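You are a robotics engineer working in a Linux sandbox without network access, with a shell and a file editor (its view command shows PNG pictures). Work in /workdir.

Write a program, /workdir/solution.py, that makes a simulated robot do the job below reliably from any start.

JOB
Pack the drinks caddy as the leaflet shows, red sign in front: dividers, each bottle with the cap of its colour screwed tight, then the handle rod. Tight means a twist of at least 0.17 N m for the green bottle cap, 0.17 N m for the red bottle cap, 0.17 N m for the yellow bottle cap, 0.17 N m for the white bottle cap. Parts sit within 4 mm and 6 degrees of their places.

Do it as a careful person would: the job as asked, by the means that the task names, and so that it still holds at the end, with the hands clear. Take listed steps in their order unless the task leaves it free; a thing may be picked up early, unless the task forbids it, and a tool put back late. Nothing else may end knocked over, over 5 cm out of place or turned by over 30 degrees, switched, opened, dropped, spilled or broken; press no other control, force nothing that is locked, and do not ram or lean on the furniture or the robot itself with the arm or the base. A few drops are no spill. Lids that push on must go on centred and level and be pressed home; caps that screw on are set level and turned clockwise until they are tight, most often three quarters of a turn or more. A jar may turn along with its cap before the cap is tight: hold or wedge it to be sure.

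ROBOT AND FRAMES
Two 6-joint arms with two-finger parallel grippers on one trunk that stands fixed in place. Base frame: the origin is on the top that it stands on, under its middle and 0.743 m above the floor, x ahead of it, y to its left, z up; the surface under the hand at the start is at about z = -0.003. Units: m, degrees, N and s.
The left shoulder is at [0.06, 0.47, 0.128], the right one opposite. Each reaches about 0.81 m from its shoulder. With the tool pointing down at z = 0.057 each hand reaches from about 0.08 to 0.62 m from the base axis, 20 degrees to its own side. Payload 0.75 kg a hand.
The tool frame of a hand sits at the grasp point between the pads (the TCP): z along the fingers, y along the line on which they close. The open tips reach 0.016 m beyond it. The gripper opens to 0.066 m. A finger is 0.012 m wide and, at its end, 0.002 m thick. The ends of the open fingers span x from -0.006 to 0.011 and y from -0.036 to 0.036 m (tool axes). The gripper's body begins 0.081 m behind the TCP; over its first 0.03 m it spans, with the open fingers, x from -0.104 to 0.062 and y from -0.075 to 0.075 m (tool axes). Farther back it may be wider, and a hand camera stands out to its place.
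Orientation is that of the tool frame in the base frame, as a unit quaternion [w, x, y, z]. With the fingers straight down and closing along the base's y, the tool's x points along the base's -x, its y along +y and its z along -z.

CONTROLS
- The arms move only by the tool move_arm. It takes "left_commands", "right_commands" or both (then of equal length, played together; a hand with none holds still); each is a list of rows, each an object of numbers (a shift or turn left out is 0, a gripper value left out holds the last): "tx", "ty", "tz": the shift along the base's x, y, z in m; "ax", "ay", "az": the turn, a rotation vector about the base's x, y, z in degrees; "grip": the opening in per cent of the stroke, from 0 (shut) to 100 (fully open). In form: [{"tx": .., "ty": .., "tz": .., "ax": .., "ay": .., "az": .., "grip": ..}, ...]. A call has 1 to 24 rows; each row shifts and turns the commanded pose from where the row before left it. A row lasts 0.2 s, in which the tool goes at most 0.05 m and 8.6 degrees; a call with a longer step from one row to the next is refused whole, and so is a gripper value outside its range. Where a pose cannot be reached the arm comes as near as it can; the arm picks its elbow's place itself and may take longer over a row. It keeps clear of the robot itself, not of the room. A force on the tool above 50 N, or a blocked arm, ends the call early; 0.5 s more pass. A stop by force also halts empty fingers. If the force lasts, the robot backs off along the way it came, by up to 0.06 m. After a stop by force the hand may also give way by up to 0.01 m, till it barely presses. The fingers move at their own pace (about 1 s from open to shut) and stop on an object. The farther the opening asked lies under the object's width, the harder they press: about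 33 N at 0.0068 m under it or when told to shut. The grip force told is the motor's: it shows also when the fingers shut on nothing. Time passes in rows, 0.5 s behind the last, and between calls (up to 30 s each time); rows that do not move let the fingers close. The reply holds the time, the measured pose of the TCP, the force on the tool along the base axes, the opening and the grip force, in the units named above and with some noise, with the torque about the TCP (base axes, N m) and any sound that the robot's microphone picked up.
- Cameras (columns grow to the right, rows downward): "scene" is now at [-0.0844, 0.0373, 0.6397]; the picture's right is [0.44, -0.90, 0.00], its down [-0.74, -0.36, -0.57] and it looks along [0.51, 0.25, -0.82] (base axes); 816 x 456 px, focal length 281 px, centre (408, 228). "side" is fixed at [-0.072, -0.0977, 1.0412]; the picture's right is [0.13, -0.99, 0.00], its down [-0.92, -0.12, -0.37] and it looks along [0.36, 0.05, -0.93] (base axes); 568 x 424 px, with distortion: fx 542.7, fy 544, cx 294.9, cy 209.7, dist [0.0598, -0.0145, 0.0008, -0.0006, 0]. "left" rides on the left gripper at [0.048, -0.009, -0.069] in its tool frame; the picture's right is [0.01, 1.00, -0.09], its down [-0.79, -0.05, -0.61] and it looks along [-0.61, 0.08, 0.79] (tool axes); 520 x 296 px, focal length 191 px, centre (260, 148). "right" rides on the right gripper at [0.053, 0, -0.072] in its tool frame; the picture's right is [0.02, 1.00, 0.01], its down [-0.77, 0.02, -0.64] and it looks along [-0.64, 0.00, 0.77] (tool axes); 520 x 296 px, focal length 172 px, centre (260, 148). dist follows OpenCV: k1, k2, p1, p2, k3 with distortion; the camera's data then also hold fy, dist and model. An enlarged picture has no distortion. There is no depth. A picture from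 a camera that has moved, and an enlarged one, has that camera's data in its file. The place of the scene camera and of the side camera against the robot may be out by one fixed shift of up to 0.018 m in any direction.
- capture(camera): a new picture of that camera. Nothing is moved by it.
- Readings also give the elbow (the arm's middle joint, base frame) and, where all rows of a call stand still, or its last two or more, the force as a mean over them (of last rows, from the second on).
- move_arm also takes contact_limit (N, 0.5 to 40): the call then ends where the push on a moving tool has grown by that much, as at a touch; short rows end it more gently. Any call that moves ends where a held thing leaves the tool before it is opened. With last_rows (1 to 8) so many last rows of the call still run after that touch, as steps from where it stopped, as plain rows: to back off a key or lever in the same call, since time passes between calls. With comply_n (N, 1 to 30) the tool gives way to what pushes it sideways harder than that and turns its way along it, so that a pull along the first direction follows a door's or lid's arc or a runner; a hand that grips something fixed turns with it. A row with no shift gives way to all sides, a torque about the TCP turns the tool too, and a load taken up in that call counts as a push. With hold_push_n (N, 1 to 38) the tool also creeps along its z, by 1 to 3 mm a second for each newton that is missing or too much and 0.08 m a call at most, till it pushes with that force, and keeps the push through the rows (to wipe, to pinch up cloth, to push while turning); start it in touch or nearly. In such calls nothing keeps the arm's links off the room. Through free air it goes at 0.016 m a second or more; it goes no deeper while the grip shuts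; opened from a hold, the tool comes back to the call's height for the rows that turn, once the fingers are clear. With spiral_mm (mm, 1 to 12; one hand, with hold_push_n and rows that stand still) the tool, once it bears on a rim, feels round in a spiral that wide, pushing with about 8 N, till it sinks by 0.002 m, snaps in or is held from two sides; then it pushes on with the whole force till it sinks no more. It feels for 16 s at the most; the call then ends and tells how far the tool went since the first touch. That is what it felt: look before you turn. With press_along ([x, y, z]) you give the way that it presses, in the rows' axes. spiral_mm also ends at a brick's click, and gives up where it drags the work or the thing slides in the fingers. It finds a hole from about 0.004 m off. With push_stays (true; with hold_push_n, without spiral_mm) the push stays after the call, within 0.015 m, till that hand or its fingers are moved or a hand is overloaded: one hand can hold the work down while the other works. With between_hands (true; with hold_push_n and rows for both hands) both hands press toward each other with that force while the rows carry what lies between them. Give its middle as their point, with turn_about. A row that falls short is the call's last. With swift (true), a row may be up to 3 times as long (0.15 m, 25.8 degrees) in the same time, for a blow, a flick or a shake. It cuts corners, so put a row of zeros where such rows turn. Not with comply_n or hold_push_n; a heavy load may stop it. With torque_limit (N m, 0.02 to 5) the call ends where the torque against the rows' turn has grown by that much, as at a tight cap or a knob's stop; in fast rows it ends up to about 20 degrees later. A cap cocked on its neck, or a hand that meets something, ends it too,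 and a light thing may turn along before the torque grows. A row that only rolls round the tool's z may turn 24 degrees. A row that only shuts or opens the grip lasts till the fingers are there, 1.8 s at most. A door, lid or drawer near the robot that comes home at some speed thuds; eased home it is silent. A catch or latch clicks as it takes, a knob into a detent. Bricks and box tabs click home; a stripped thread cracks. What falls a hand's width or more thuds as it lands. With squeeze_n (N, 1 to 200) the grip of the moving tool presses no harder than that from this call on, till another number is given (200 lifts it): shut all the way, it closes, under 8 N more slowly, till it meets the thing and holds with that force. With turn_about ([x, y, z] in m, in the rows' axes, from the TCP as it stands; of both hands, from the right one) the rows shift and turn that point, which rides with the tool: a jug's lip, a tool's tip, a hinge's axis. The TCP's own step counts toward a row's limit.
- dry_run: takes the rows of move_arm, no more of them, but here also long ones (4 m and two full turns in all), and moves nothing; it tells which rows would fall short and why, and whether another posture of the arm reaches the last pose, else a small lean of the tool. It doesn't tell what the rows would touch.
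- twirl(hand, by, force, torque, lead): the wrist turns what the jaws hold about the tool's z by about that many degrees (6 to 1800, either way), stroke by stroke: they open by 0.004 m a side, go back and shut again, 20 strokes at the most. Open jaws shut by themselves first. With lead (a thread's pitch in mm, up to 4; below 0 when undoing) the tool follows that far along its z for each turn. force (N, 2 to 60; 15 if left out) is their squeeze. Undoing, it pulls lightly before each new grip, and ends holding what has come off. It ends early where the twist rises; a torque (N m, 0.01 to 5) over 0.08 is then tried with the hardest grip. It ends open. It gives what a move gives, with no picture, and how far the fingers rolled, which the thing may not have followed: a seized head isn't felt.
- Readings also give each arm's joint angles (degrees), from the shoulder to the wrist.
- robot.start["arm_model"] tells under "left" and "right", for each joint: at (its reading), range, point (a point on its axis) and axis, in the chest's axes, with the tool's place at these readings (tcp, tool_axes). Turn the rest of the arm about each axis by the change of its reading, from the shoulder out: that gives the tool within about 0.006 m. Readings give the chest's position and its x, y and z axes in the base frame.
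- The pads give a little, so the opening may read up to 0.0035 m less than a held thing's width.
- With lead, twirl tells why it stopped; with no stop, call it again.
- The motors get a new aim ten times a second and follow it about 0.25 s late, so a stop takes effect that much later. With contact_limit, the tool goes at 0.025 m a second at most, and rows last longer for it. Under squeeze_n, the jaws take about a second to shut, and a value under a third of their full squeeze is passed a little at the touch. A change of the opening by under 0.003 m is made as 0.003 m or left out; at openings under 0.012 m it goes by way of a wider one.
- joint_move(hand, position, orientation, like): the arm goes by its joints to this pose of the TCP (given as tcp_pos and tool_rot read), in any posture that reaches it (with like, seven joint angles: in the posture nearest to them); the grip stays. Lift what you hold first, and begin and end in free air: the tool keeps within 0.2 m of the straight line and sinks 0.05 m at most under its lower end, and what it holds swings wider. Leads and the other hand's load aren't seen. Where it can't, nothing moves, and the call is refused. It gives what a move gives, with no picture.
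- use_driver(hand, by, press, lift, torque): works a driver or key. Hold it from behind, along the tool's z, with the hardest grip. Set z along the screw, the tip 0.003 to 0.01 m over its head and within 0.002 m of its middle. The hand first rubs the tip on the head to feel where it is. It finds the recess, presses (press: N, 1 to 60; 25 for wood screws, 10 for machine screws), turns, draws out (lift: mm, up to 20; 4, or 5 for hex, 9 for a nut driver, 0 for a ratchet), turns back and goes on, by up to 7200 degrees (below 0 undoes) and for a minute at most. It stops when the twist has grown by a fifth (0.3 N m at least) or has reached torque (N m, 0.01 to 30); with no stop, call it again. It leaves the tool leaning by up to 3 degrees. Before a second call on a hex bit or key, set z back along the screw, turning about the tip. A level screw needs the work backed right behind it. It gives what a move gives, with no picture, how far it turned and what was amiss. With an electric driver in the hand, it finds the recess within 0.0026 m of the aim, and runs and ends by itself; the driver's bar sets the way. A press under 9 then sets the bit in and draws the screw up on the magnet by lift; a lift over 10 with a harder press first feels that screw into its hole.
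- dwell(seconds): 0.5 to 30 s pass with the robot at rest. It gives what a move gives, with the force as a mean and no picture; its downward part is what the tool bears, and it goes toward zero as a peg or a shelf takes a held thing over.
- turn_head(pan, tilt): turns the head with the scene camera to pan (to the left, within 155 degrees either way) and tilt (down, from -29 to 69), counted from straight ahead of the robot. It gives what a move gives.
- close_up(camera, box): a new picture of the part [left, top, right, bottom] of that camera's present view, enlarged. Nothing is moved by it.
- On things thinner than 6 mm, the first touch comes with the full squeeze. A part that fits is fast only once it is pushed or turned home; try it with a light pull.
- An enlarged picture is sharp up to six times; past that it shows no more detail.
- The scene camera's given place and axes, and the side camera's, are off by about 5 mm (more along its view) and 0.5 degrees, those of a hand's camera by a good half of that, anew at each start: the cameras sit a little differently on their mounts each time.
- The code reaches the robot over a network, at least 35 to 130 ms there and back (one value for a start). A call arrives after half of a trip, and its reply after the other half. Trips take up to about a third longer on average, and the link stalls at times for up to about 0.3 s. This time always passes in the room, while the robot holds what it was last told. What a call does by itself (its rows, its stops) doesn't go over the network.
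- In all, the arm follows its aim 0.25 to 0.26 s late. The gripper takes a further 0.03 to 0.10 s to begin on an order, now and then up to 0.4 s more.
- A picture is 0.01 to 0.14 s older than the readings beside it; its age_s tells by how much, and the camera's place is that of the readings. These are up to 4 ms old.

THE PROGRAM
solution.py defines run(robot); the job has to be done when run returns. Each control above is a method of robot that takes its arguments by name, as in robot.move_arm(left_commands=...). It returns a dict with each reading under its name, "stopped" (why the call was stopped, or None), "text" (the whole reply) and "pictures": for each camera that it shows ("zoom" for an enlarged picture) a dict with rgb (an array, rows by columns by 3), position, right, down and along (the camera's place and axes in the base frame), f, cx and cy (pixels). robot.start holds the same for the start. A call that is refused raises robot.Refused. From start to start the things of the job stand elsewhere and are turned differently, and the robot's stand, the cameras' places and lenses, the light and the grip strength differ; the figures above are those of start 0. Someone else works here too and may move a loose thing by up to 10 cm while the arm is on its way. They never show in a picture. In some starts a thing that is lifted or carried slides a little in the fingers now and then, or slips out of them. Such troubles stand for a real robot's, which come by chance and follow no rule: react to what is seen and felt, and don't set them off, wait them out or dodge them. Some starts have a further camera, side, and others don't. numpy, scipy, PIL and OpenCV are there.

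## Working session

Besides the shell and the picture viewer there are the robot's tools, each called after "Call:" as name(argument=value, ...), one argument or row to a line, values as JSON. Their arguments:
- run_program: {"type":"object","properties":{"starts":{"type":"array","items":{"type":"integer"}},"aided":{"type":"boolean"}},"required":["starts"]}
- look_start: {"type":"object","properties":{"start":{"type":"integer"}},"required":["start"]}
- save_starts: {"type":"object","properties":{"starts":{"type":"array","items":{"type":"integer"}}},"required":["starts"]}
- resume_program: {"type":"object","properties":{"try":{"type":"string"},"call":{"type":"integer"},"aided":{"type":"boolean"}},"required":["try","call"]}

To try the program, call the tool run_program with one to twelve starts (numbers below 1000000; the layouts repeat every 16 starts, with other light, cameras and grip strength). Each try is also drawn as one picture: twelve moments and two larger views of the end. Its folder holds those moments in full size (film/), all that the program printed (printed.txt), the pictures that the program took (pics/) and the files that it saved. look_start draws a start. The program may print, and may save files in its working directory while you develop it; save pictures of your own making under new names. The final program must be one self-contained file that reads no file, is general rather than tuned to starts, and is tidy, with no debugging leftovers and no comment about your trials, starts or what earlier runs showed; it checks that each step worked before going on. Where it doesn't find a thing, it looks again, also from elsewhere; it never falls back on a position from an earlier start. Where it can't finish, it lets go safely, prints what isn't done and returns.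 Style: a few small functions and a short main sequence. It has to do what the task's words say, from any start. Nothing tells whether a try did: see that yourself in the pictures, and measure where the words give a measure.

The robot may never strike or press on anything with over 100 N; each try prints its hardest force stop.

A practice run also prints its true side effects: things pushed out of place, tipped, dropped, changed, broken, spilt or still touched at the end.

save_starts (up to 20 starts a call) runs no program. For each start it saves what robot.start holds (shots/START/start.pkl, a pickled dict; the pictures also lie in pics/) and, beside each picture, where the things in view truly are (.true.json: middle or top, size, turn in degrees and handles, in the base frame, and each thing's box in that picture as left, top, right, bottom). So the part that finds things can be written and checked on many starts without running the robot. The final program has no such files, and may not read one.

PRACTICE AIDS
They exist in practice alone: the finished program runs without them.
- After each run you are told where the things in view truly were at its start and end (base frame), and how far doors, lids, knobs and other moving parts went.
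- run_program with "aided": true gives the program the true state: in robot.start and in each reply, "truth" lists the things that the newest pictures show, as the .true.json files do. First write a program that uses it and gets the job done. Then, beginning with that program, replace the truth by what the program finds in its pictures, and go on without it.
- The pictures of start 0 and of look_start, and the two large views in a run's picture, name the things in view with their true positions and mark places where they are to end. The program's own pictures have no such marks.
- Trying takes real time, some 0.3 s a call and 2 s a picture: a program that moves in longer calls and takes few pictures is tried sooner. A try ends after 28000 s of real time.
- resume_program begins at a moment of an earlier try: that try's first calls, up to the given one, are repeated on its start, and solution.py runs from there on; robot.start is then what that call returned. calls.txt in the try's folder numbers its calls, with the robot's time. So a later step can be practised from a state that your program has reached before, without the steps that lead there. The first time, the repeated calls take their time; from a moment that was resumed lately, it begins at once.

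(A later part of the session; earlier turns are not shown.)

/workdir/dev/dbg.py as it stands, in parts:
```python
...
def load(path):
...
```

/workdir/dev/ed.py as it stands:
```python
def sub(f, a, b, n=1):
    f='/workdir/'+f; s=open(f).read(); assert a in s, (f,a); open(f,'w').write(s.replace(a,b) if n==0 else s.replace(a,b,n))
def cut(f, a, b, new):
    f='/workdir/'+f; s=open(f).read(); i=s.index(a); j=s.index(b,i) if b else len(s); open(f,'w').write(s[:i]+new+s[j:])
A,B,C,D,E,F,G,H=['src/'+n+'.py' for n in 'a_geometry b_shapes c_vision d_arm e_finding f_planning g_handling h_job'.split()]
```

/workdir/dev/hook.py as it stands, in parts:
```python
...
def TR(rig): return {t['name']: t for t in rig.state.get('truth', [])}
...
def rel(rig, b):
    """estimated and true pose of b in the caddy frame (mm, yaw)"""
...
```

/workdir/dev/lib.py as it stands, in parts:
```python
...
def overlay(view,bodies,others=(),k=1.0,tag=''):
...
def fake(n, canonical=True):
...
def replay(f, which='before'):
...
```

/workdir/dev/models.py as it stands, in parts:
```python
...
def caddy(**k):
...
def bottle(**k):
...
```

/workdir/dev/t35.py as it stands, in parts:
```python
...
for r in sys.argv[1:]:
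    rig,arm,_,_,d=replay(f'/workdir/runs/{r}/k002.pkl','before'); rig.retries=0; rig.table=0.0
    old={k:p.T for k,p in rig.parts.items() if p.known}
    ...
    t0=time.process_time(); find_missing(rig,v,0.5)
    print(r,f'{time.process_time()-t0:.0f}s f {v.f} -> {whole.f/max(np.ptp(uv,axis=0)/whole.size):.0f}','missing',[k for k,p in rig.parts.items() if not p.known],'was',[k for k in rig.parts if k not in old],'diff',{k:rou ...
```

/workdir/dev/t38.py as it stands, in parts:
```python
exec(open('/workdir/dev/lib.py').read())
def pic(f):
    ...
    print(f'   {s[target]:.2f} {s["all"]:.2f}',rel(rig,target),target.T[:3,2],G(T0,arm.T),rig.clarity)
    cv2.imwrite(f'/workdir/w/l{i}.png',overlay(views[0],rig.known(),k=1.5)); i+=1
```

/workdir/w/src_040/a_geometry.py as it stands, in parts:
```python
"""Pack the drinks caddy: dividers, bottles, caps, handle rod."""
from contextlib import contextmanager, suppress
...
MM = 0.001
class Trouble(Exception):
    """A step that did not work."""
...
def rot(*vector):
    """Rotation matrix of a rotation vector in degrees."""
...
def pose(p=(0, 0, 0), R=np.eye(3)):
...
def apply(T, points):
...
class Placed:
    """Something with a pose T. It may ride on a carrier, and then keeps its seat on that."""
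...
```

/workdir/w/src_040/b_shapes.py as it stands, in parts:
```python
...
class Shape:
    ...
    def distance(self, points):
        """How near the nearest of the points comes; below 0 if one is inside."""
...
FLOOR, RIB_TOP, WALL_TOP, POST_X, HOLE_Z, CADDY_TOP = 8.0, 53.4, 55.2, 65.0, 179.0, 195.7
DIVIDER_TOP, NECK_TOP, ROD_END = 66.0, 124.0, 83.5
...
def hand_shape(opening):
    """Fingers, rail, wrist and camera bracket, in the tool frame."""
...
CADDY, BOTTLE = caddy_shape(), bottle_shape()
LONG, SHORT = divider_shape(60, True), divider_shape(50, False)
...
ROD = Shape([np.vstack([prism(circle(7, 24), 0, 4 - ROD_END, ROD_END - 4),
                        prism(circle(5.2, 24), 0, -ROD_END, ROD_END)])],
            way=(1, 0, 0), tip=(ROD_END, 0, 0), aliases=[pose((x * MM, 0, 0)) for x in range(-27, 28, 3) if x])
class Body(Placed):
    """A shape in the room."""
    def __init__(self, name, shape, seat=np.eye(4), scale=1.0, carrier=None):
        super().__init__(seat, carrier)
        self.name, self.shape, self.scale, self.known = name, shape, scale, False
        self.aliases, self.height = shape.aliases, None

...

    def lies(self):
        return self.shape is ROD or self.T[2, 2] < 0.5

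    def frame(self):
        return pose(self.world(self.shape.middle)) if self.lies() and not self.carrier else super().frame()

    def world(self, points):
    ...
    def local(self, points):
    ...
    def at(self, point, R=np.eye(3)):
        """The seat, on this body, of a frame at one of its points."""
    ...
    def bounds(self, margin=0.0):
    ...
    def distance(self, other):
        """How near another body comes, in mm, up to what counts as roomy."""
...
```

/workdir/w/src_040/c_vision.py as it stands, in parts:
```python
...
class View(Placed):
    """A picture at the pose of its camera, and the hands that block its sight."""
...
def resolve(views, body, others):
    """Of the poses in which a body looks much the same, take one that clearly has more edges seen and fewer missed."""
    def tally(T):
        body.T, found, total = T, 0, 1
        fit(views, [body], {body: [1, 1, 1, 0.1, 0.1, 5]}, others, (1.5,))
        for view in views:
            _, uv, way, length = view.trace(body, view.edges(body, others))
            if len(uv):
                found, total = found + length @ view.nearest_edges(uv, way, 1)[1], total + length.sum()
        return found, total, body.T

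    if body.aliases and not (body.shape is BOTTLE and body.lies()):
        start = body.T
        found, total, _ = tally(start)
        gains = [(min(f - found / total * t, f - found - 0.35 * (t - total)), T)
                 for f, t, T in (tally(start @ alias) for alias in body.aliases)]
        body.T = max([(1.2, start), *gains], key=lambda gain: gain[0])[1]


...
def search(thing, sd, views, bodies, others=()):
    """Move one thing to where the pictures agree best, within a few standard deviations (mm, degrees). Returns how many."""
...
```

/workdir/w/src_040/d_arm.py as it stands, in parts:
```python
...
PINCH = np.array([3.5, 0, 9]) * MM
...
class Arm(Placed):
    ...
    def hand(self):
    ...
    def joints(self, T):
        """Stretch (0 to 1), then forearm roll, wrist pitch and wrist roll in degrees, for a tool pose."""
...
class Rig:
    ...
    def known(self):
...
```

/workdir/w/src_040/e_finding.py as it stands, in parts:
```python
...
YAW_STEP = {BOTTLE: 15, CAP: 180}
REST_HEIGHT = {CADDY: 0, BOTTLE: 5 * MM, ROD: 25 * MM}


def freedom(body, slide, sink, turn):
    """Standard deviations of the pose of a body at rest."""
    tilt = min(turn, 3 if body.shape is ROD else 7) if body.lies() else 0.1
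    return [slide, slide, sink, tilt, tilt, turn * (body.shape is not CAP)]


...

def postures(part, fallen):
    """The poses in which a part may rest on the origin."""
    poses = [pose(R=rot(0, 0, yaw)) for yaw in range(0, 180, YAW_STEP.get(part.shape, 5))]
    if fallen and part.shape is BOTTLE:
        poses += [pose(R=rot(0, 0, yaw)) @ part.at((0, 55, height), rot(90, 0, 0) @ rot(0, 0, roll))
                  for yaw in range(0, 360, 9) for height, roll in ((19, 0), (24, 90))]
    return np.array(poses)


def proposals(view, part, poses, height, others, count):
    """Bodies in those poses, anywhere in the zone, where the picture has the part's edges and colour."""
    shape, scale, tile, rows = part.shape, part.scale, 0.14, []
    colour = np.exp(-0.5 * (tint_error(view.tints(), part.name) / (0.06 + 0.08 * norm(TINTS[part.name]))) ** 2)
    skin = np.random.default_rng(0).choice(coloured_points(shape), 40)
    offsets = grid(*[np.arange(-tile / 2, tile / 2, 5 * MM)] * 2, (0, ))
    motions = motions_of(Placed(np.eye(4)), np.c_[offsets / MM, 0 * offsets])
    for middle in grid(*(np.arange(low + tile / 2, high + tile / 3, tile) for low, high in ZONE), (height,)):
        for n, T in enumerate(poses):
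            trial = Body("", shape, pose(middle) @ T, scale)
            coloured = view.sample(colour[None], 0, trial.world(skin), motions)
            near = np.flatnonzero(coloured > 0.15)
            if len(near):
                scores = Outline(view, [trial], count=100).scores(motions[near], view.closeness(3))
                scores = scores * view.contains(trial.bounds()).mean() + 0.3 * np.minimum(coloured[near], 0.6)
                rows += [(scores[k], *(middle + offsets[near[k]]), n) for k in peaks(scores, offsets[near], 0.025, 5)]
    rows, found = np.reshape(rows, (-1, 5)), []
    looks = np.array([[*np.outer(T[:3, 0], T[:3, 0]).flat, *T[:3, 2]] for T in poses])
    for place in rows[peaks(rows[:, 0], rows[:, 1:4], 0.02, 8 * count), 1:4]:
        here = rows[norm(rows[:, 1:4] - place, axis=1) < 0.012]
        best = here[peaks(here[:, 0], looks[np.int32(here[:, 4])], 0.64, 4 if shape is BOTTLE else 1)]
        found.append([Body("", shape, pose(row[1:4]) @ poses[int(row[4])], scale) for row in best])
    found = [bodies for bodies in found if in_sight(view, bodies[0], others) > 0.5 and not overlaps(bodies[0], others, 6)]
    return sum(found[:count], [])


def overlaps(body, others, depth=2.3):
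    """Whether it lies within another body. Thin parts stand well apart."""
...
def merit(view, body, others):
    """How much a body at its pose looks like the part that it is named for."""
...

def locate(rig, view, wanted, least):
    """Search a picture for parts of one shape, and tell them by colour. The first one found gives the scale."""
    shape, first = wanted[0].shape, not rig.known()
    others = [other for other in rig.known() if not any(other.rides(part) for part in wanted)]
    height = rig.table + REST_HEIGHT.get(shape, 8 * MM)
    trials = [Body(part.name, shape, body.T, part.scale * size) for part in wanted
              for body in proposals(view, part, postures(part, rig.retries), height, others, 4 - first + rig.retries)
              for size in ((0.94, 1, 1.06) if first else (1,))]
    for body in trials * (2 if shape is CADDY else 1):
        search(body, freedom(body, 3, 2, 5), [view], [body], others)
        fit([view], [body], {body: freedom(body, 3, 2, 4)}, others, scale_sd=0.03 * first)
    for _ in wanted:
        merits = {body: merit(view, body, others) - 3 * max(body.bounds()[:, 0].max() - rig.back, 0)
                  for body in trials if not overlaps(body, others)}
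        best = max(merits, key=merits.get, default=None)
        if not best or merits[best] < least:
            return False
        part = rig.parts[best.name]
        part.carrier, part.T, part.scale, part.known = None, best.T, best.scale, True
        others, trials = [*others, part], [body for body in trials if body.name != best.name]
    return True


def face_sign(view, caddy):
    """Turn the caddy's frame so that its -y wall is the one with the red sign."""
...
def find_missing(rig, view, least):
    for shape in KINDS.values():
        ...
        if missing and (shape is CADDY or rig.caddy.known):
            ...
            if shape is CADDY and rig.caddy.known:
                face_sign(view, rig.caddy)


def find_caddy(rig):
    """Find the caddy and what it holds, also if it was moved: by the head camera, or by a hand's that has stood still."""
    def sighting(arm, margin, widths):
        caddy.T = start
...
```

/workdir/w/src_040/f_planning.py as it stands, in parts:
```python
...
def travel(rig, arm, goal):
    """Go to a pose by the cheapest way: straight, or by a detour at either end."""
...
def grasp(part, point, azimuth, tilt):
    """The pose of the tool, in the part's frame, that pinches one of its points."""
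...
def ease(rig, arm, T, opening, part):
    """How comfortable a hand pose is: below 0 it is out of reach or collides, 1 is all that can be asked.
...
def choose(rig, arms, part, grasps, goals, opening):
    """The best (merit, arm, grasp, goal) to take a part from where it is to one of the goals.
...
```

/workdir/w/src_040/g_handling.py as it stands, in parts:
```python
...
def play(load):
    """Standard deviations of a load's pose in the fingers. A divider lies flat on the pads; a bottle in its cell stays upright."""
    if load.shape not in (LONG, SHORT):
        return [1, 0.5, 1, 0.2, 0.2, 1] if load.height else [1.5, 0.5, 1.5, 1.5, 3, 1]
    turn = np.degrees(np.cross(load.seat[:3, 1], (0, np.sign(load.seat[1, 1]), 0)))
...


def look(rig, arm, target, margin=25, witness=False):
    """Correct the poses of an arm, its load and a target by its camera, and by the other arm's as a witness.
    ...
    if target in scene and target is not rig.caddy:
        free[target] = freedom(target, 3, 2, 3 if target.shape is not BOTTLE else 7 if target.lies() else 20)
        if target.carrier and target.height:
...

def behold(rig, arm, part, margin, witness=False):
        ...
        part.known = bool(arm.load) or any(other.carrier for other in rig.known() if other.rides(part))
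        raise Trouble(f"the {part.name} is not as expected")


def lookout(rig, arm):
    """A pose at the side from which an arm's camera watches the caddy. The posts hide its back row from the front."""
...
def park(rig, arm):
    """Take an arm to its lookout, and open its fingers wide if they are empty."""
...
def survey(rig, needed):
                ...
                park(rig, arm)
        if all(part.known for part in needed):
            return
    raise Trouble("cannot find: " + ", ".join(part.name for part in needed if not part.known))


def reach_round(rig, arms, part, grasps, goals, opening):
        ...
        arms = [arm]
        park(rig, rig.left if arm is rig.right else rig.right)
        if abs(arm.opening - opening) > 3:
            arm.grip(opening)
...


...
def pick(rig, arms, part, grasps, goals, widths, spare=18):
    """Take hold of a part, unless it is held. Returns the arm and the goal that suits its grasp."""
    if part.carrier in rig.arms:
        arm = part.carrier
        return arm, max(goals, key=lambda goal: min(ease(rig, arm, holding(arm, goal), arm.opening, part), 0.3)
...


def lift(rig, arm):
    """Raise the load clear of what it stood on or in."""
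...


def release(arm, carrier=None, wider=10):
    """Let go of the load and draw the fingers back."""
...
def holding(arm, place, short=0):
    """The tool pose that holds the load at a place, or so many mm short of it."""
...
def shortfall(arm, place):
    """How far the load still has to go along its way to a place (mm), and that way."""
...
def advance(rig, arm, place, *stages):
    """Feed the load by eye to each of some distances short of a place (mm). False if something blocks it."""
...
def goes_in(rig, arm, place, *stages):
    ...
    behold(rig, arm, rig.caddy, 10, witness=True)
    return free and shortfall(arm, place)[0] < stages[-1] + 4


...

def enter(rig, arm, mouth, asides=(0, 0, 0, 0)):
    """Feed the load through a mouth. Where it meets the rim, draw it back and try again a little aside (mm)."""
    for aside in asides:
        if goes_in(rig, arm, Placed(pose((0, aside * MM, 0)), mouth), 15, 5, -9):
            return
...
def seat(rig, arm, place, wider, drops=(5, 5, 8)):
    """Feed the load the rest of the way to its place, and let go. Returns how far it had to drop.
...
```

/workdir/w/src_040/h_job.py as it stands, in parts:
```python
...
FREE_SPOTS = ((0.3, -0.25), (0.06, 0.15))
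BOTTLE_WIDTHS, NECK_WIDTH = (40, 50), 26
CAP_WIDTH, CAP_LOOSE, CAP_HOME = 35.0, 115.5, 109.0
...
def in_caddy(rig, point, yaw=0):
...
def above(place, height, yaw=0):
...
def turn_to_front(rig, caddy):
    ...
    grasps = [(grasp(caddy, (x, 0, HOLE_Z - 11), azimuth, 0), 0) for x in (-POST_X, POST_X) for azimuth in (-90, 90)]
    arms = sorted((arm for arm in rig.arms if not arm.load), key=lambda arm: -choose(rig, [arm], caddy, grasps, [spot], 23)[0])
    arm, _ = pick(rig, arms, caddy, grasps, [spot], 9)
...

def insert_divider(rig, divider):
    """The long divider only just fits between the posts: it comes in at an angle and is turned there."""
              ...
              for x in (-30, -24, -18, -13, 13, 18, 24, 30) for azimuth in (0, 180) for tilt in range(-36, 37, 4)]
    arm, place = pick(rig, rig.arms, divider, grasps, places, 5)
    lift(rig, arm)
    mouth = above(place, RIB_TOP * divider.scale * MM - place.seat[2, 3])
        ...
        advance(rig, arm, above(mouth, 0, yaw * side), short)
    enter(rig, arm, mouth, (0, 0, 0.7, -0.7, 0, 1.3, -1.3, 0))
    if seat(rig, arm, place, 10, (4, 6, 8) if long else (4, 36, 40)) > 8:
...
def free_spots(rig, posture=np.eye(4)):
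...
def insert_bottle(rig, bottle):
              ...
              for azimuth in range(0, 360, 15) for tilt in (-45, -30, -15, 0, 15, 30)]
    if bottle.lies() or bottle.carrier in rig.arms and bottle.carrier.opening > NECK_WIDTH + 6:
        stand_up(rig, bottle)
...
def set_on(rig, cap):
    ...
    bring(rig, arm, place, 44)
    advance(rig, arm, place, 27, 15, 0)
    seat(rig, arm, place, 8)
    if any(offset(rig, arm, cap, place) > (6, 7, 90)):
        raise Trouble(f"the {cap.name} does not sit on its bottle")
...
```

```bash
cd /workdir && sed -n '250,262p;283,304p' runs/040_start36/log.txt | grep -v ^choose | cut -c1-220; cat > dev/t39.py <<'EOF'
exec(open('/workdir/dev/lib.py').read())
r,*ks=sys.argv[1].split(':')
for k in ks:
    rig,arm,target,views,d=replay(f'/workdir/runs/{r}/k{int(k):03d}.pkl','after')
    T=TR(rig); b=rig.parts[sys.argv[2]]
    print(k,rel(rig,b),'neck',apply(inv(rig.caddy.T),b.world((0,0,124)))*1000,'scale',b.scale,T.get('drinks caddy',{}).get('size',[0,0,0])[2]/0.1953)
EOF
python3 dev/t39.py 040_start36:177:179:181:183:185:187 "white bottle"; python3 dev/mont.py 2 0.85 runs/040_start36/v18[014567]*
```

```text
#706 v171 look left white cap 0.92  corr [-0.26 -0.4   0.48] [ 0.38 -0.24  0.26] 0s
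   #711 feed True 6.7,-1.6,-24.0 F2.5 | 3.5,-2.2,-19.8 F2.8 | 3.4,-1.4,-13.9 F2.6 | 2.4,-1.6,-6.1 F1.7 | -0.2,-0.1,-0.2 F2.6 turn [-0.17 -0.15 -0.3 ]
grip 33.2
#722 v173 look left caddy 0.60 load 0.68 est [  9.92  32.58 180.72  -3.11] true [  9.15  32.7  180.    39.  ] tilt 0 corr [-0.22 -0.13  2.07] [-0.2   0.63 -1.36] 2s
   #727 feed True -2.5,-13.1,-7.7 F-7.2 | -3.0,-6.9,-9.7 F-3.2 | -2.3,-2.9,-9.5 F-0.1 | 0.6,-1.8,-1.0 F3.6 | 0.7,1.4,3.5 F4.8 turn [-0.11 -0.34 -0.2 ]
#729 v175 look left white bottle 0.59 load 0.60 est [ 28.08  24.19 164.63  -2.15] true [ 27.86  24.04 165.    41.  ] tilt 5 corr [ 0.59 -0.67  1.02] [-0.5  -0.11 -0.24] 2s
   #733 feed True 0.6,0.7,-12.4 F0.9 | 0.3,0.7,-8.4 F0.8 | -0.1,1.5,-3.9 F3.2 | -0.1,0.7,0.4 F2.7 turn [-0.04  0.29  0.26]
#735 v177 look left white bottle 0.59 load 0.58 est [ 27.06  24.4  150.28  -5.03] true [ 27.89  25.04 151.    39.  ] tilt 4 corr [-0.32  0.34 -0.35] [0.16 0.19 0.16] 2s
   #736 feed True 1.1,-0.4,4.0 F1.0 turn [-1.59 -1.04  0.34]
#738 v179 look left white bottle 0.60 load 0.54 est [ 27.43  24.45 134.85  -4.88] true [ 27.86  24.04 135.    39.  ] tilt 3 corr [ 0.14 -0.33  0.26] [ 0.09 -0.17  0.06] 2s
   #742 feed False -0.7,0.1,-7.3 F2.1 | -0.4,0.9,-7.5 F5.2 | -0.3,0.7,-7.4 F5.7 | -0.3,0.7,-7.4 F8.6 turn [ 0.64  0.22 -0.03]
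   #743 feed False -0.1,0.8,-6.8 F12.2 turn [ 0.85  0.05 -0.18]
#745 v181 look left white bottle 0.62 load 0.59 est [ 28.38  24.48 132.3   -3.78] true [ 28.86  24.01 132.    40.  ] tilt 6 corr [ 0.15 -0.32 -0.47] [0.27 0.17 0.2 ] 2s
#807 v197 look right white cap 0.37 ALL0.56  corr [-0.    0.78  0.53] [-0.08 -0.04  0.03] 2s
   #814 feed True 0.9,0.1,-27.7 F1.7 | 0.9,1.1,-25.1 F2.2 | 0.2,-0.1,-22.7 F1.8 | -0.5,0.3,-15.9 F0.7 | 0.1,0.4,-11.6 F3.1 | -0.3,-0.4,-5.1 F2.9 | 0.1,0.5,0.1 F3.5 turn [ 0.37  0.09 -0.09]
grip 37.5
#820 v199 look right caddy 0.54 ALL0.53 load 0.38 est [ 12.58  36.99 165.99  10.15] true [ 13.28  36.56 166.    55.  ] tilt 49 corr [-0.36  0.64 -0.85] [-0.54 -0.19 -0.07] 2s
   #823 feed True -9.5,-7.9,-0.3 F9.8 | -2.0,-2.2,-0.3 F5.2 | -0.3,0.9,-0.4 F8.6 turn [0.1  0.1  0.24]
#825 v201 look right white bottle 0.54 load 0.41 est [ 27.69  24.12 169.17   9.93] true [ 27.79  22.04 170.    54.  ] tilt 50 corr [ 0.46 -0.41  1.14] [0.46 0.25 0.3 ] 2s
   #833 feed True 3.4,2.7,-19.8 F-2.9 | 1.0,0.2,-17.3 F-3.5 | 0.5,-1.1,-17.4 F2.1 | -0.9,-1.3,-14.2 F2.3 | -0.3,0.6,-9.2 F1.1 | 0.2,0.5,-6.4 F3.6 | 1.2,0.0,-1.8 F3.2 | -0.1,-0.0,1.4 F3.2 turn [-0.22 -0.13  0.08]
#835 v203 look right white bottle 0.56 load 0.35 est [ 28.09  27.56 148.7   14.06] true [ 27.96  27.04 149.    59.  ] tilt 49 corr [-0.36 -1.03 -0.61] [ 0.5  -0.11 -0.73] 2s
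   #838 feed False -1.3,0.8,-6.7 F3.3 | -1.7,-0.1,-2.0 F2.8 | -2.1,-0.6,-1.8 F10.8 turn [-0.15  0.22 -0.16]
   #839 feed False -1.7,-1.9,-12.4 F10.4 turn [-0.56  0.3  -0.01]
#841 v205 look right white bottle 0.43 load 0.44 est [ 28.9   25.4  134.62  15.33] true [ 25.96  27.11 138.    48.  ] tilt 27 corr [-0.26 -0.54  0.36] [ 0.11 -0.1  -0.07] 2s
   #845 feed True -2.1,0.4,5.2 F-5.9 | 4.6,1.1,5.0 F-1.0 | 4.3,2.8,4.9 F2.9 | 0.7,0.1,-1.3 F3.2 turn [ 0.46 -0.28  0.21]
   #851 feed True -1.0,-2.8,-12.8 F1.6 | -0.8,-0.9,-9.2 F2.6 | -1.1,-0.8,-9.1 F3.9 | 0.1,2.2,-4.9 F2.0 | 0.2,0.9,-2.5 F8.6 | -0.1,0.0,-0.4 F8.5 turn [-0.29  0.03  0.07]
#853 v207 look right white bottle 0.45 load 0.56 est [ 28.67  24.96 134.83  16.2 ] true [ 27.86  24.04 134.    31.  ] tilt 8 corr [ 0.8  1.6 -0.3] [-0.34  0.42  0.82] 2s
   #856 feed True -2.1,-2.5,4.8 F-3.3 | -0.0,-0.1,5.1 F-0.1 | 0.6,0.4,0.5 F0.4 turn [ 0.6  -0.19 -0.2 ]
   #859 feed True 0.6,0.4,-8.7 F0.9 | 0.4,-0.1,-2.7 F0.3 | 0.3,-0.2,-0.9 F3.2 turn [-0.45  0.24  0.07]
#861 v209 look right white bottle 0.39 load 0.52 est [ 32.08  20.69 126.89  13.46] true [ 30.75  20.94 125.    28.  ] tilt 6 corr [-0.09 -0.38  1.5 ] [-0.88 -0.08 -0.12] 2s
   #862 MOVED white cap 1 0 -1 0 -6
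#866 v211 look right white cap 0.58  corr [-0.5   0.02 -1.26] [ 0.97 -0.42 -0.02] 2s
DONE est [ 30.77  21.18 123.74  13.62] true [ 30.78  21.94 124.    28.  ] tilt 0 216s
CHECKPOINT 11 866 time 920.2
177 est [27.38 24.84 66.18 -4.66] true [25.86 24.11 65.   -2.  ] tilt 0 neck [ 27.44  24.68 124.07] scale 0.9337364711080751 0.931899641577061
179 est [27.16 24.82 66.39 -4.33] true [25.86 24.11 65.   -2.  ] tilt 0 neck [ 27.29  24.31 124.28] scale 0.9337364711080751 0.931899641577061
181 est [27.77 24.27 66.01 -4.34] true [27.86 24.04 65.   -2.  ] tilt 0 neck [ 27.87  23.93 123.9 ] scale 0.9337364711080751 0.931899641577061
183 est [27.24 24.08 66.21 -4.88] true [26.82 23.08 65.   -3.  ] tilt 0 neck [ 27.33  23.63 124.1 ] scale 0.9337364711080751 0.931899641577061
185 est [26.58 23.75 66.18 -5.23] true [25.82 23.11 65.   -2.  ] tilt 0 neck [ 26.61  23.49 124.07] scale 0.9337364711080751 0.931899641577061
187 est [26.58 23.75 66.18 -5.23] true [25.82 23.11 65.   -2.  ] tilt 0 neck [ 26.61  23.49 124.07] scale 0.9337364711080751 0.931899641577061
```

View /workdir/w/m.png

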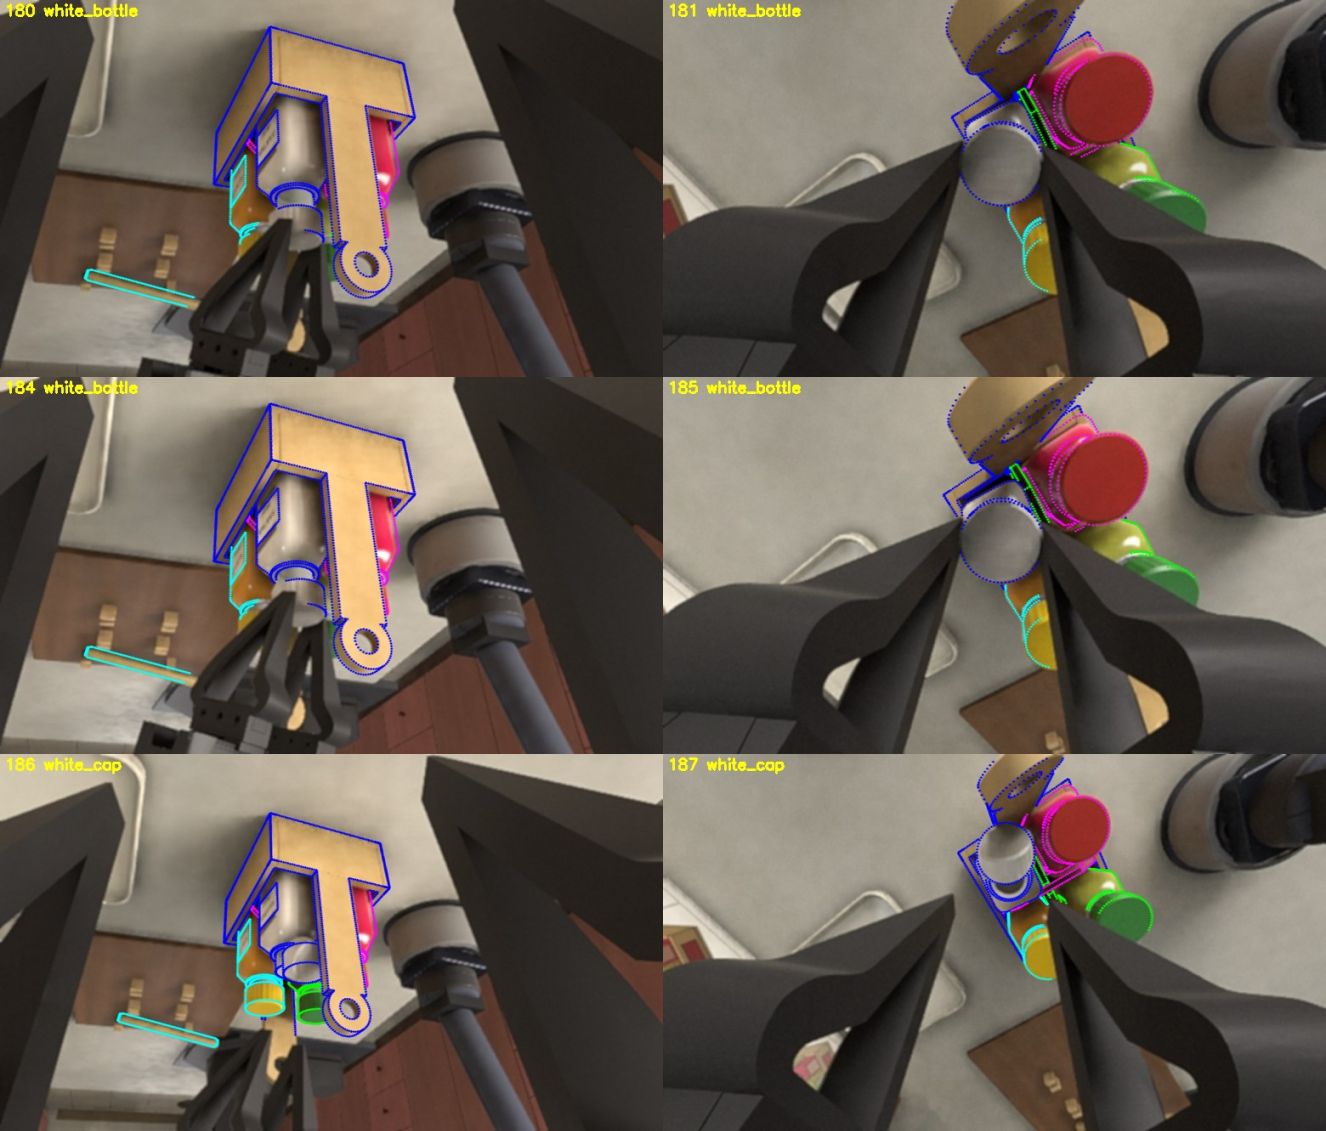

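```bash
cd /workdir && python3 - <<'EOF'
import glob,re
for f in sorted(glob.glob('runs/03[467]*/log.txt')+glob.glob('runs/040*/log.txt')):
    s=open(f).read(); out=f.split('/')[1]+': '
    for k in range(7,11):
        m=re.search(f'CHECKPOINT {k} (.*?)CHECKPOINT {k+1} ',s,re.S)
        if not m: continue
        feeds=re.findall(r'feed (True|False) (.*?) ?turn',m.group(1))
        def last(t): 
            x=t.split('|')[-1].split()
            return x[0].split(',')[2] if x else ''
        out+=' '.join(f'{a[0]}{last(b)}' for a,b in feeds[-3:])+f' n{sum(a=="False" for a,b in feeds)} | '
    print(out)
EOF
```

```text
034_start4: T-0.5 T0.1 T n0 | T0.3 T-0.7 T n0 | T-1.0 F-0.1 T n1 | T-0.9 T-0.7 T n0 | 
034_start5: T0.1 F-0.3 T n1 | T-0.1 F-0.6 T n1 | T6.2 F-1.3 T n1 | T6.3 T-0.6 T n0 | 
034_start6: T2.3 F0.7 T n1 | T7.4 T-1.0 T n0 | T-0.8 F-0.5 T n1 | T1.2 F-0.8 T n1 | 
034_start7: T-0.6 F-0.1 T n1 | T0.5 F-0.9 T n1 | T1.7 T-0.9 T n0 | T3.1 F-6.1 T1.0 n1 | 
036_start10: T2.4 T-1.0 T n0 | T0.5 F-1.0 T n1 | T0.3 F-1.5 T n1 | F-7.7 T0.8 T-0.2 n3 | 
036_start11: T0.3 T-1.0 T n0 | F-8.1 T-1.9 F-1.8 n4 | T0.5 F-1.6 T-0.9 n1 | T1.5 F-1.5 T n1 | 
036_start8: T3.2 F-0.4 T n1 | T0.8 F-0.5 T n1 | T7.7 T-0.8 T n0 | F-7.6 T0.6 F-5.6 n4 | 
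036_start9: 
037_start12: T0.7 T-0.0 T n0 | T3.4 T0.7 T n0 | T-0.2 T0.3 T n0 | T2.3 T0.7 T n0 | 
037_start13: T4.7 T0.6 T n0 | T3.7 T-0.1 T n0 | T-0.9 F1.2 T n1 | T0.7 F-0.1 T n1 | 
037_start14: T-0.7 T-0.5 T n0 | T1.1 T1.9 T n0 | T-0.4 T-0.9 T n0 | T0.9 T0.5 T n0 | 
037_start15: 
040_start32: T4.8 T-0.4 T n0 | T-0.2 F0.1 T n1 | T1.2 T-0.4 T n0 | T2.1 T-1.0 T n0 | 
040_start33: T3.2 T-0.8 T n0 | T-0.2 F-1.5 T n1 | T0.1 F-1.5 T-0.8 n1 | T-0.3 T-1.0 T n0 | 
040_start34: 
040_start35: T-0.4 F0.3 T n1 | T0.6 T-0.8 T n0 | T2.4 T-0.2 T n0 | T0.4 F2.1 T n1 | 
040_start36: T1.0 T0.1 T n0 | F-7.0 T-0.2 F-1.3 n3 | T4.3 T1.8 T n0 | T-0.4 T0.5 T-0.9 n6 | 
040_start37: T-0.2 T0.5 T n0 | T-0.4 F-2.1 F-1.4 n2 | F-8.0 T-0.6 F-1.2 n3 | T-0.6 F-1.9 F-0.4 n2 | 
040_start38: T-0.4 T-0.5 T n0 | T0.2 T-0.4 T n0 | T-0.2 F-0.3 T n1 | T3.2 F-0.4 T n1 | 
040_start39: 
```

```bash
cd /workdir && cat > /tmp/e.py <<'EOF'
exec(open('/workdir/dev/ed.py').read())
# caps
sub(G,"    return free and shortfall(arm, place)[0] < stages[-1] + 4\n","    return shortfall(arm, place)[0] < stages[-1] + 4 * free\n")
sub(G,"def enter(rig, arm, mouth, asides=(0, 0, 0, 0)):","def enter(rig, arm, mouth, depth=9, asides=(0, 0, 0, 0)):")
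sub(G,"15, 5, -9):","15, 5, -depth):")
sub(G,"Feed the load through a mouth. Where","Feed the load so deep into a mouth. Where")
sub(H,"enter(rig, arm, mouth, (0, 0, 0.7","enter(rig, arm, mouth, asides=(0, 0, 0.7")
sub(H,"""    advance(rig, arm, place, 27, 15, 0)
    seat(rig, arm, place, 8)
""","""    enter(rig, arm, above(place, (NECK_TOP - CAP_LOOSE) * cap.scale * MM), 4.5)
    seat(rig, arm, place, 8, (4, 4, 5))
""")
# search
sub(B,"self.T[2, 2] < 0.5","self.T[2, 2] < 0.9")
sub(B,"self.aliases, self.height = shape.aliases, None","self.aliases, self.height, self.disproved = shape.aliases, None, []")
cut(E,"def postures(","def proposals(",'''def postures(part, fallen):
    """The poses in which a part may rest on the origin."""
    return np.array([pose(R=rot(0, 0, yaw)) for yaw in range(0, 180, YAW_STEP.get(part.shape, 5))]
                    + [part.at((0, 0, height), rot(0, 0, yaw) @ rot(tilt, 0, 0) @ rot(0, 0, roll)) @ part.at(-part.shape.middle)
                       for height, tilt, roll in FALLEN.get(part.shape, ()) if fallen for yaw in range(0, 360, 8)])


''')
sub(E,"REST_HEIGHT = {CADDY: 0, BOTTLE: 5 * MM, ROD: 25 * MM}\n","""REST_HEIGHT = {CADDY: 0, BOTTLE: 5 * MM, ROD: 25 * MM}
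FALLEN = {BOTTLE: ((19, 90, 0), (24, 90, 90)), ROD: ((-10, 0, 0), (-18, 0, 0)),  # height of the middle, tilt, roll
          **dict.fromkeys((LONG, SHORT), ((2, 90, 0), (9, 102, 0), (12, 72, 0), (25, 45, 0)))}
""")
cut(E,"        merits = {body: merit(view","        best = max(merits",'''        merits = {body: merit(view, body, others) - oddness(rig, body) for body in trials if not overlaps(body, others)}
''')
sub(E,"def locate(rig,",'''def oddness(rig, body):
    """What speaks against a place: it is behind the work, or a close look has not shown the part there."""
    disproved = any(norm(body.T[:3, 3] - place) < 0.02 for place in rig.parts[body.name].disproved)
    return 3 * max(body.bounds()[:, 0].max() - rig.back, 0) + 0.3 * disproved


def locate(rig,''')
sub(E,"""                face_sign(view, rig.caddy)


def find_caddy""","""                face_sign(view, rig.caddy)
            if shape is BOTTLE and len(missing) == 4 and len(rig.known()) > 3:
                rig.back = max(part.T[0, 3] for part in rig.known()) + 0.05


def find_caddy""")
sub(G,"""        if all(part.known for part in needed):
            return
""","""        if all(part.known for part in needed):
            return
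        for part in needed:
            part.disproved.clear()
""")
sub(G,"""        raise Trouble(f"the {part.name} is not as expected")""","""        part.disproved += [part.T[:3, 3]] * (not part.known and bool(shares[part] < 0.2))
        raise Trouble(f"the {part.name} is not as expected")""")
# hand-over
sub(G,"    if load.shape not in (LONG, SHORT):\n","    if load.shape not in (LONG, SHORT) or abs(load.seat[1, 1]) < 0.5:\n")
sub(G,"3 if target.shape is not BOTTLE else 7 if target.lies() else 20)","7 if target.fallen() else 20 if target.shape is BOTTLE else 3)")
sub(B,'''    def lies(self):
        return self.shape is ROD or self.T[2, 2] < 0.9''','''    def fallen(self):
        return self.shape is not ROD and self.T[2, 2] < 0.9''')
sub(B,"self.lies() and","self.fallen() and"); sub(C,"not (body.shape is BOTTLE and body.lies())","not body.fallen()"); sub(H,"bottle.lies()","bottle.fallen()")
sub(E,"tilt = min(turn, 3 if body.shape is ROD else 7) if body.lies() else 0.1","tilt = turn if body.fallen() else min(turn, 3) if body.shape is ROD else 0.1")
sub(G,"        park(rig, rig.left if arm is rig.right else rig.right)\n","        if part.carrier not in rig.arms:\n            park(rig, rig.left if arm is rig.right else rig.right)\n")
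sub(G,"    if part.carrier in rig.arms:\n        arm = part.carrier","    if part.carrier in arms:\n        arm = part.carrier")
sub(H,"(arm for arm in rig.arms if not arm.load)","(arm for arm in rig.arms if arm.load in (None, caddy))")
sub(H,"def insert_divider(rig, divider):",'''def hand_over(rig, divider, grasps, places):
    """The left hand takes a fallen divider between its slot and one end, and holds its top edge out to the right hand."""
    giver, end, slot = rig.left, divider.shape.corners[:, 0].max(), 43 if divider.shape is LONG else 17
    holds = [(grasp(divider, (e * (end + 3) / 2, 0, slot), azimuth, tilt) @ pose((0, 0, -4 * MM)), 0)
             for e in (-1, 1) for azimuth in (-90, 90) for tilt in (-90, 90)]
    _, offer = pick(rig, [giver], divider, holds, [Placed(OFFER @ pose(R=rot(0, 0, yaw))) for yaw in (0, 180)], end - 3, 6)
    lift(rig, giver)
    travel(rig, giver, holding(giver, offer))
    look(rig, giver, rig.caddy, 80, witness=True)
    side = np.sign(divider.local(giver.T[:3, 3])[0])
    pick(rig, [rig.right], divider, [(hold, bonus) for hold, bonus in grasps
                                     if side * apply(hold, PINCH)[0] < -0.015 and side * hold[0, 2] > -0.3], places, 5)
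    giver.load, rig.right.origin = None, free_spots(rig)[0]
    release(giver, wider=4)
    park(rig, giver)


def insert_divider(rig, divider):''')
sub(H,"""    arm, place = pick(rig, rig.arms, divider, grasps, places, 5)
""","""    if divider.fallen() and not rig.right.load:
        hand_over(rig, divider, grasps, places)
    arm, place = pick(rig, rig.arms, divider, grasps, places, 5)
""")
sub(H,"BOTTLE_WIDTHS, NECK","OFFER = pose((0.29, 0.12, 0.16), rot(45, 0, 0))\nBOTTLE_WIDTHS, NECK")
EOF
python3 /tmp/e.py; grep -n "lies" src/*.py; cat > dev/t40.py <<'EOF'
exec(open('/workdir/dev/lib.py').read())
rig=fake(int(sys.argv[1])); rig.table=rig.caddy.T[2,3]; rig.back=0.48
for a in rig.arms: a.seat=lookout(rig,a)
for name in ('long divider','short divider'):
    divider=rig.parts[name]; long=divider.shape is LONG; T0=divider.T
    places = [in_caddy(rig, (0, 0, FLOOR + 24 * long), yaw + 90 * (not long)) for yaw in (0, 180)]
    grasps = [(grasp(divider, (x, 0, DIVIDER_TOP - 9), azimuth, tilt), -(0.003 if long else 0.01) * abs(x) - 0.002 * abs(tilt))
              for x in (-30, -24, -18, -13, 13, 18, 24, 30) for azimuth in (0, 180) for tilt in range(-36, 37, 4)]
    end, slot = divider.shape.corners[:, 0].max(), 43 if long else 17
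    holds = [(grasp(divider, (e * (end + 3) / 2, 0, slot), azimuth, tilt) @ pose((0, 0, -4 * MM)), 0) for e in (-1, 1) for azimuth in (-90, 90) for tilt in (-90, 90)]
    offers=[Placed(OFFER @ pose(R=rot(0, 0, yaw))) for yaw in (0, 180)]
    r=choose(rig,[rig.left],divider,grasps,places,19); print('normal',f'{r[0]:.2f}',apply(r[2],PINCH)*1000,r[2][:3,2],(r[3].T@r[2])[:3,[0,3]].T)
    for yaw in range(0,360,30):
        divider.T=pose(T0[:3,3])@divider.at((0,0,2),rot(0,0,yaw)@rot(90,0,0))@divider.at(-divider.shape.middle)
        r=choose(rig,[rig.left],divider,holds,offers,59); print(f'{r[0]:.2f}',end=' ')
    print()
    for h,_ in holds:
        divider.T=offers[0].T; A=divider.T@h; e=ease(rig,rig.left,A,57,divider)
        if e<0: continue
        side=np.sign(h[0,3])
        gs=[(hold, bonus) for hold, bonus in grasps if side * apply(hold, PINCH)[0] < -0.015 and side * hold[0, 2] > -0.3]
        r=choose(rig,[rig.right],divider,gs,places,19); Bt=divider.T@r[2]
        ha,hb=Body('',hand_shape(int(end-3)),A),Body('',hand_shape(23),Bt)
        print(name,side,f'A ease {e:.2f}',np.array(rig.left.joints(A)),f'B {r[0]:.2f}',apply(r[2],PINCH)*1000,r[2][:3,2],np.array(rig.right.joints(Bt)),'here',round(ease(rig,rig.right,Bt,23,divider),2),'there',round(ease(rig,rig.right,r[3].T@r[2],13,divider),2),'hands',round(ha.shape.distance(ha.local(hb.world(hb.shape.skin))),1))
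    divider.T=in_caddy(rig,(0,0,FLOOR)).T
EOF
OMP_NUM_THREADS=1 python3 dev/t40.py 2;  OMP_NUM_THREADS=1 python3 dev/t40.py 5
```

```text
src/c_vision.py:74:        """The offset across each sample to the likeliest picture edge, and a weight from 0 to 1."""
src/c_vision.py:219:    A fit counts less the farther it lies from the expected pose.
src/e_finding.py:77:    """Whether it lies within another body. Thin parts stand well apart."""
src/g_handling.py:9:    """Standard deviations of a load's pose in the fingers. A divider lies flat on the pads; a bottle in its cell stays upright."""
normal 0.88 [-18.16   0.    57.5 ] [-0.07  0.   -1.  ] [[ 0.    1.   -0.07]
 [ 0.18 -0.06  0.09]]
1.17 1.01 0.44 0.31 0.65 1.16 1.18 1.18 1.17 0.19 -1.00 1.16 
long divider -1.0 A ease 1.00 [  0.62 -41.75  43.56  63.99] B 0.85 [18.16  0.   57.5 ] [ 0.07  0.   -1.  ] [ 0.85 25.54 43.86 48.85] here 1.0 there 0.79 hands 5.5
long divider -1.0 A ease 1.00 [   0.61  -42.74   43.2  -114.39] B 0.85 [18.16  0.   57.5 ] [ 0.07  0.   -1.  ] [ 0.85 25.54 43.86 48.85] here 1.0 there 0.79 hands 5.8
long divider 1.0 A ease 1.00 [  0.68 -43.99  49.58  70.57] B 0.83 [-18.16   0.    57.5 ] [-0.07  0.   -1.  ] [   0.84   32.94   47.92 -135.51] here 1.0 there 0.79 hands 4.8
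long divider 1.0 A ease 1.00 [   0.67  -44.8    49.23 -107.9 ] B 0.83 [-18.16   0.    57.5 ] [-0.07  0.   -1.  ] [   0.84   32.94   47.92 -135.51] here 1.0 there 0.79 hands 5.2
normal 0.57 [24.21  0.   57.5 ] [-0.28  0.   -0.96] [[ 0.96  0.    0.28]
 [ 0.15 -0.04  0.06]]
1.18 1.18 1.17 1.16 1.15 1.16 1.18 1.18 1.17 1.15 1.15 1.16 
short divider -1.0 A ease 1.00 [  0.59 -45.77  42.83  70.9 ] B 0.53 [30.26  0.   57.5 ] [-0.21  0.   -0.98] [ 0.91 40.58 63.78 37.52] here 0.65 there 0.77 hands 26.0
short divider -1.0 A ease 1.00 [   0.58  -46.8    42.56 -107.37] B 0.53 [30.26  0.   57.5 ] [-0.21  0.   -0.98] [ 0.91 40.58 63.78 37.52] here 0.65 there 0.77 hands 26.8
short divider 1.0 A ease 1.00 [  0.64 -47.03  47.94  76.05] B 0.79 [-30.26   0.    57.5 ] [ 0.28 -0.   -0.96] [  0.79  -4.58  31.48 -99.29] here 1.0 there 1.0 hands 26.0
short divider 1.0 A ease 1.00 [   0.63  -47.88   47.68 -102.35] B 0.79 [-30.26   0.    57.5 ] [ 0.28 -0.   -0.96] [  0.79  -4.58  31.48 -99.29] here 1.0 there 1.0 hands 27.1
normal 0.54 [-11.98   0.    52.53] [ 0.  0. -1.] [[ 0.    1.    0.  ]
 [ 0.18 -0.06  0.08]]
1.18 1.18 0.19 0.68 0.81 1.16 1.18 1.18 0.37 0.66 -1.00 1.16 
long divider -1.0 A ease 1.00 [  0.61 -42.46  43.59  65.26] B 0.47 [16.59  0.   52.53] [ 0.07  0.   -1.  ] [ 0.85 25.39 43.33 49.12] here 1.0 there 0.45 hands 1.9
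long divider -1.0 A ease 1.00 [   0.6   -43.45   43.24 -113.11] B 0.47 [16.59  0.   52.53] [ 0.07  0.   -1.  ] [ 0.85 25.39 43.33 49.12] here 1.0 there 0.45 hands 1.9
long divider 1.0 A ease 1.00 [  0.67 -44.4   49.1   71.21] B 0.45 [-16.59   0.    52.53] [-0.07  0.   -1.  ] [   0.84   33.02   47.7  -135.62] here 1.0 there 0.45 hands 1.9
long divider 1.0 A ease 1.00 [   0.66  -45.23   48.77 -107.25] B 0.45 [-16.59   0.    52.53] [-0.07  0.   -1.  ] [   0.84   33.02   47.7  -135.62] here 1.0 there 0.45 hands 1.9
normal 0.68 [-27.65   0.    52.53] [ 0.28 -0.   -0.96] [[ 0.96 -0.    0.28]
 [ 0.15 -0.04  0.06]]
1.18 1.18 1.17 1.15 0.90 1.14 1.16 1.18 1.17 1.15 1.15 1.16 
short divider -1.0 A ease 1.00 [  0.59 -46.11  42.96  71.58] B 0.47 [27.65  0.   52.53] [-0.21  0.   -0.98] [ 0.91 40.57 63.1  37.58] here 0.69 there 0.71 hands 21.7
short divider -1.0 A ease 1.00 [   0.58  -47.13   42.7  -106.68] B 0.47 [27.65  0.   52.53] [-0.21  0.   -0.98] [ 0.91 40.57 63.1  37.58] here 0.69 there 0.71 hands 22.4
short divider 1.0 A ease 1.00 [  0.64 -47.22  47.63  76.25] B 0.67 [-22.12   0.    52.53] [ 0.34 -0.   -0.94] [  0.8  -13.96  30.49 -90.49] here 1.0 there 0.85 hands 20.2
short divider 1.0 A ease 1.00 [   0.63  -48.07   47.37 -102.13] B 0.67 [-22.12   0.    52.53] [ 0.34 -0.   -0.94] [  0.8  -13.96  30.49 -90.49] here 1.0 there 0.85 hands 21.1
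```

```bash
cd /workdir && cat > /tmp/e.py <<'EOF'
exec(open('/workdir/dev/ed.py').read())
sub(H,"43 if divider.shape is LONG else 17","39 if divider.shape is LONG else 17")
sub(H,"> -0.3], places, 5)","> -0.3], places, 5, 13)")
sub(H,"    if divider.fallen() and not rig.right.load:\n","    if divider.fallen() and (held_width(rig, divider) > 20 if divider.carrier else choose(rig, rig.arms, divider, grasps, places, 19)[0] < 0.2):\n")
sub(H,"bottle.carrier in rig.arms and bottle.carrier.opening > NECK_WIDTH + 6","held_width(rig, bottle) > NECK_WIDTH + 6")
sub(G,"def lift(rig, arm):",'''def held_width(rig, part):
    return part.carrier.opening if part.carrier in rig.arms else 0


def lift(rig, arm):''')
sub('dev/t35.py',"rig.table=0.0","rig.table=0.0; rig.back=0.6")
sub('dev/t35.py',"f {v.f} -> {whole.f/max(np.ptp(uv,axis=0)/whole.size):.0f}","back {rig.back:.2f}")
EOF
python3 /tmp/e.py; cat > dev/t41.py <<'EOF'
exec(open('/workdir/dev/lib.py').read())
def pic(f):
    d=json.load(open(f)); d['rgb']=cv2.imread(f[:-4]+'png')[:,:,::-1]; return d
i=0
for g in sorted(glob.glob('/workdir/runs/040_start34/pics/*_zoom.json'))[15:]:
    p=pic(g)
    if not 640<p['f']<680 or p['position'][2]<0.6 or i>2: continue
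    rig,arm,_,views,d=replay(f'/workdir/runs/040_start34/k015.pkl'); rig.retries=1; target=rig.parts['long divider']
    t0=time.process_time(); v=View(p,rig.head); ok=locate(rig,v,[target],0.3)
    print(g[-13:],ok,f'{time.process_time()-t0:.0f}s',rel(rig,target),target.T[:3,2],merit(v,target,[o for o in rig.known() if o is not target]))
    cv2.imwrite(f'/workdir/w/l{i}.png',overlay(v,rig.known(),k=3)[350:1100,250:1150]); i+=1
EOF
export OMP_NUM_THREADS=1; (python3 dev/t41.py; python3 dev/t35.py 040_start{32,33,34,35} 034_start{4,5,6,7}) > /tmp/a.txt 2>&1 & python3 dev/t35.py 040_start{36,37,38,39} 036_start{8,9,10,11} 037_start{12,13} > /tmp/b.txt 2>&1; wait; cat /tmp/a.txt /tmp/b.txt;  python3 dev/mont.py 3 0.45 w/l[012].png
```

```text
093_zoom.json True 7s est [-345.51   81.42   18.76   82.65] true [-342.67   78.99   26.     84.  ] tilt 66 [0.09 0.9  0.43] 0.6778536488474004
118_zoom.json True 7s est [-345.47   81.35   18.9    82.71] true [-342.67   78.99   26.     84.  ] tilt 66 [0.09 0.9  0.43] 0.679096020986806
129_zoom.json True 7s est [-345.42   81.33   18.92   82.65] true [-342.67   78.99   26.     84.  ] tilt 66 [0.09 0.9  0.43] 0.6796714173171527
040_start32 18s back 0.55 missing [] was [] diff {}
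040_start33 18s back 0.50 missing [] was [] diff {}
040_start34 18s back 0.48 missing [] was [] diff {}
040_start35 18s back 0.51 missing [] was [] diff {}
034_start4 16s back 0.54 missing [] was [] diff {'caddy': 5}
034_start5 17s back 0.48 missing ['white bottle'] was ['white bottle'] diff {'caddy': 4}
034_start6 17s back 0.56 missing [] was [] diff {}
034_start7 17s back 0.47 missing [] was [] diff {'caddy': 4, 'short divider': 293}
040_start36 17s back 0.53 missing [] was [] diff {}
040_start37 18s back 0.51 missing [] was [] diff {}
040_start38 18s back 0.54 missing [] was [] diff {}
040_start39 18s back 0.48 missing [] was [] diff {'short divider': 290}
036_start8 18s back 0.56 missing [] was [] diff {}
036_start9 17s back 0.54 missing [] was [] diff {'caddy': 14, 'green bottle': 6, 'red bottle': 5, 'red cap': 5}
036_start10 17s back 0.52 missing [] was [] diff {'caddy': 4, 'yellow cap': 4}
036_start11 17s back 0.52 missing [] was [] diff {}
037_start12 17s back 0.48 missing [] was [] diff {}
037_start13 17s back 0.53 missing [] was [] diff {}
```

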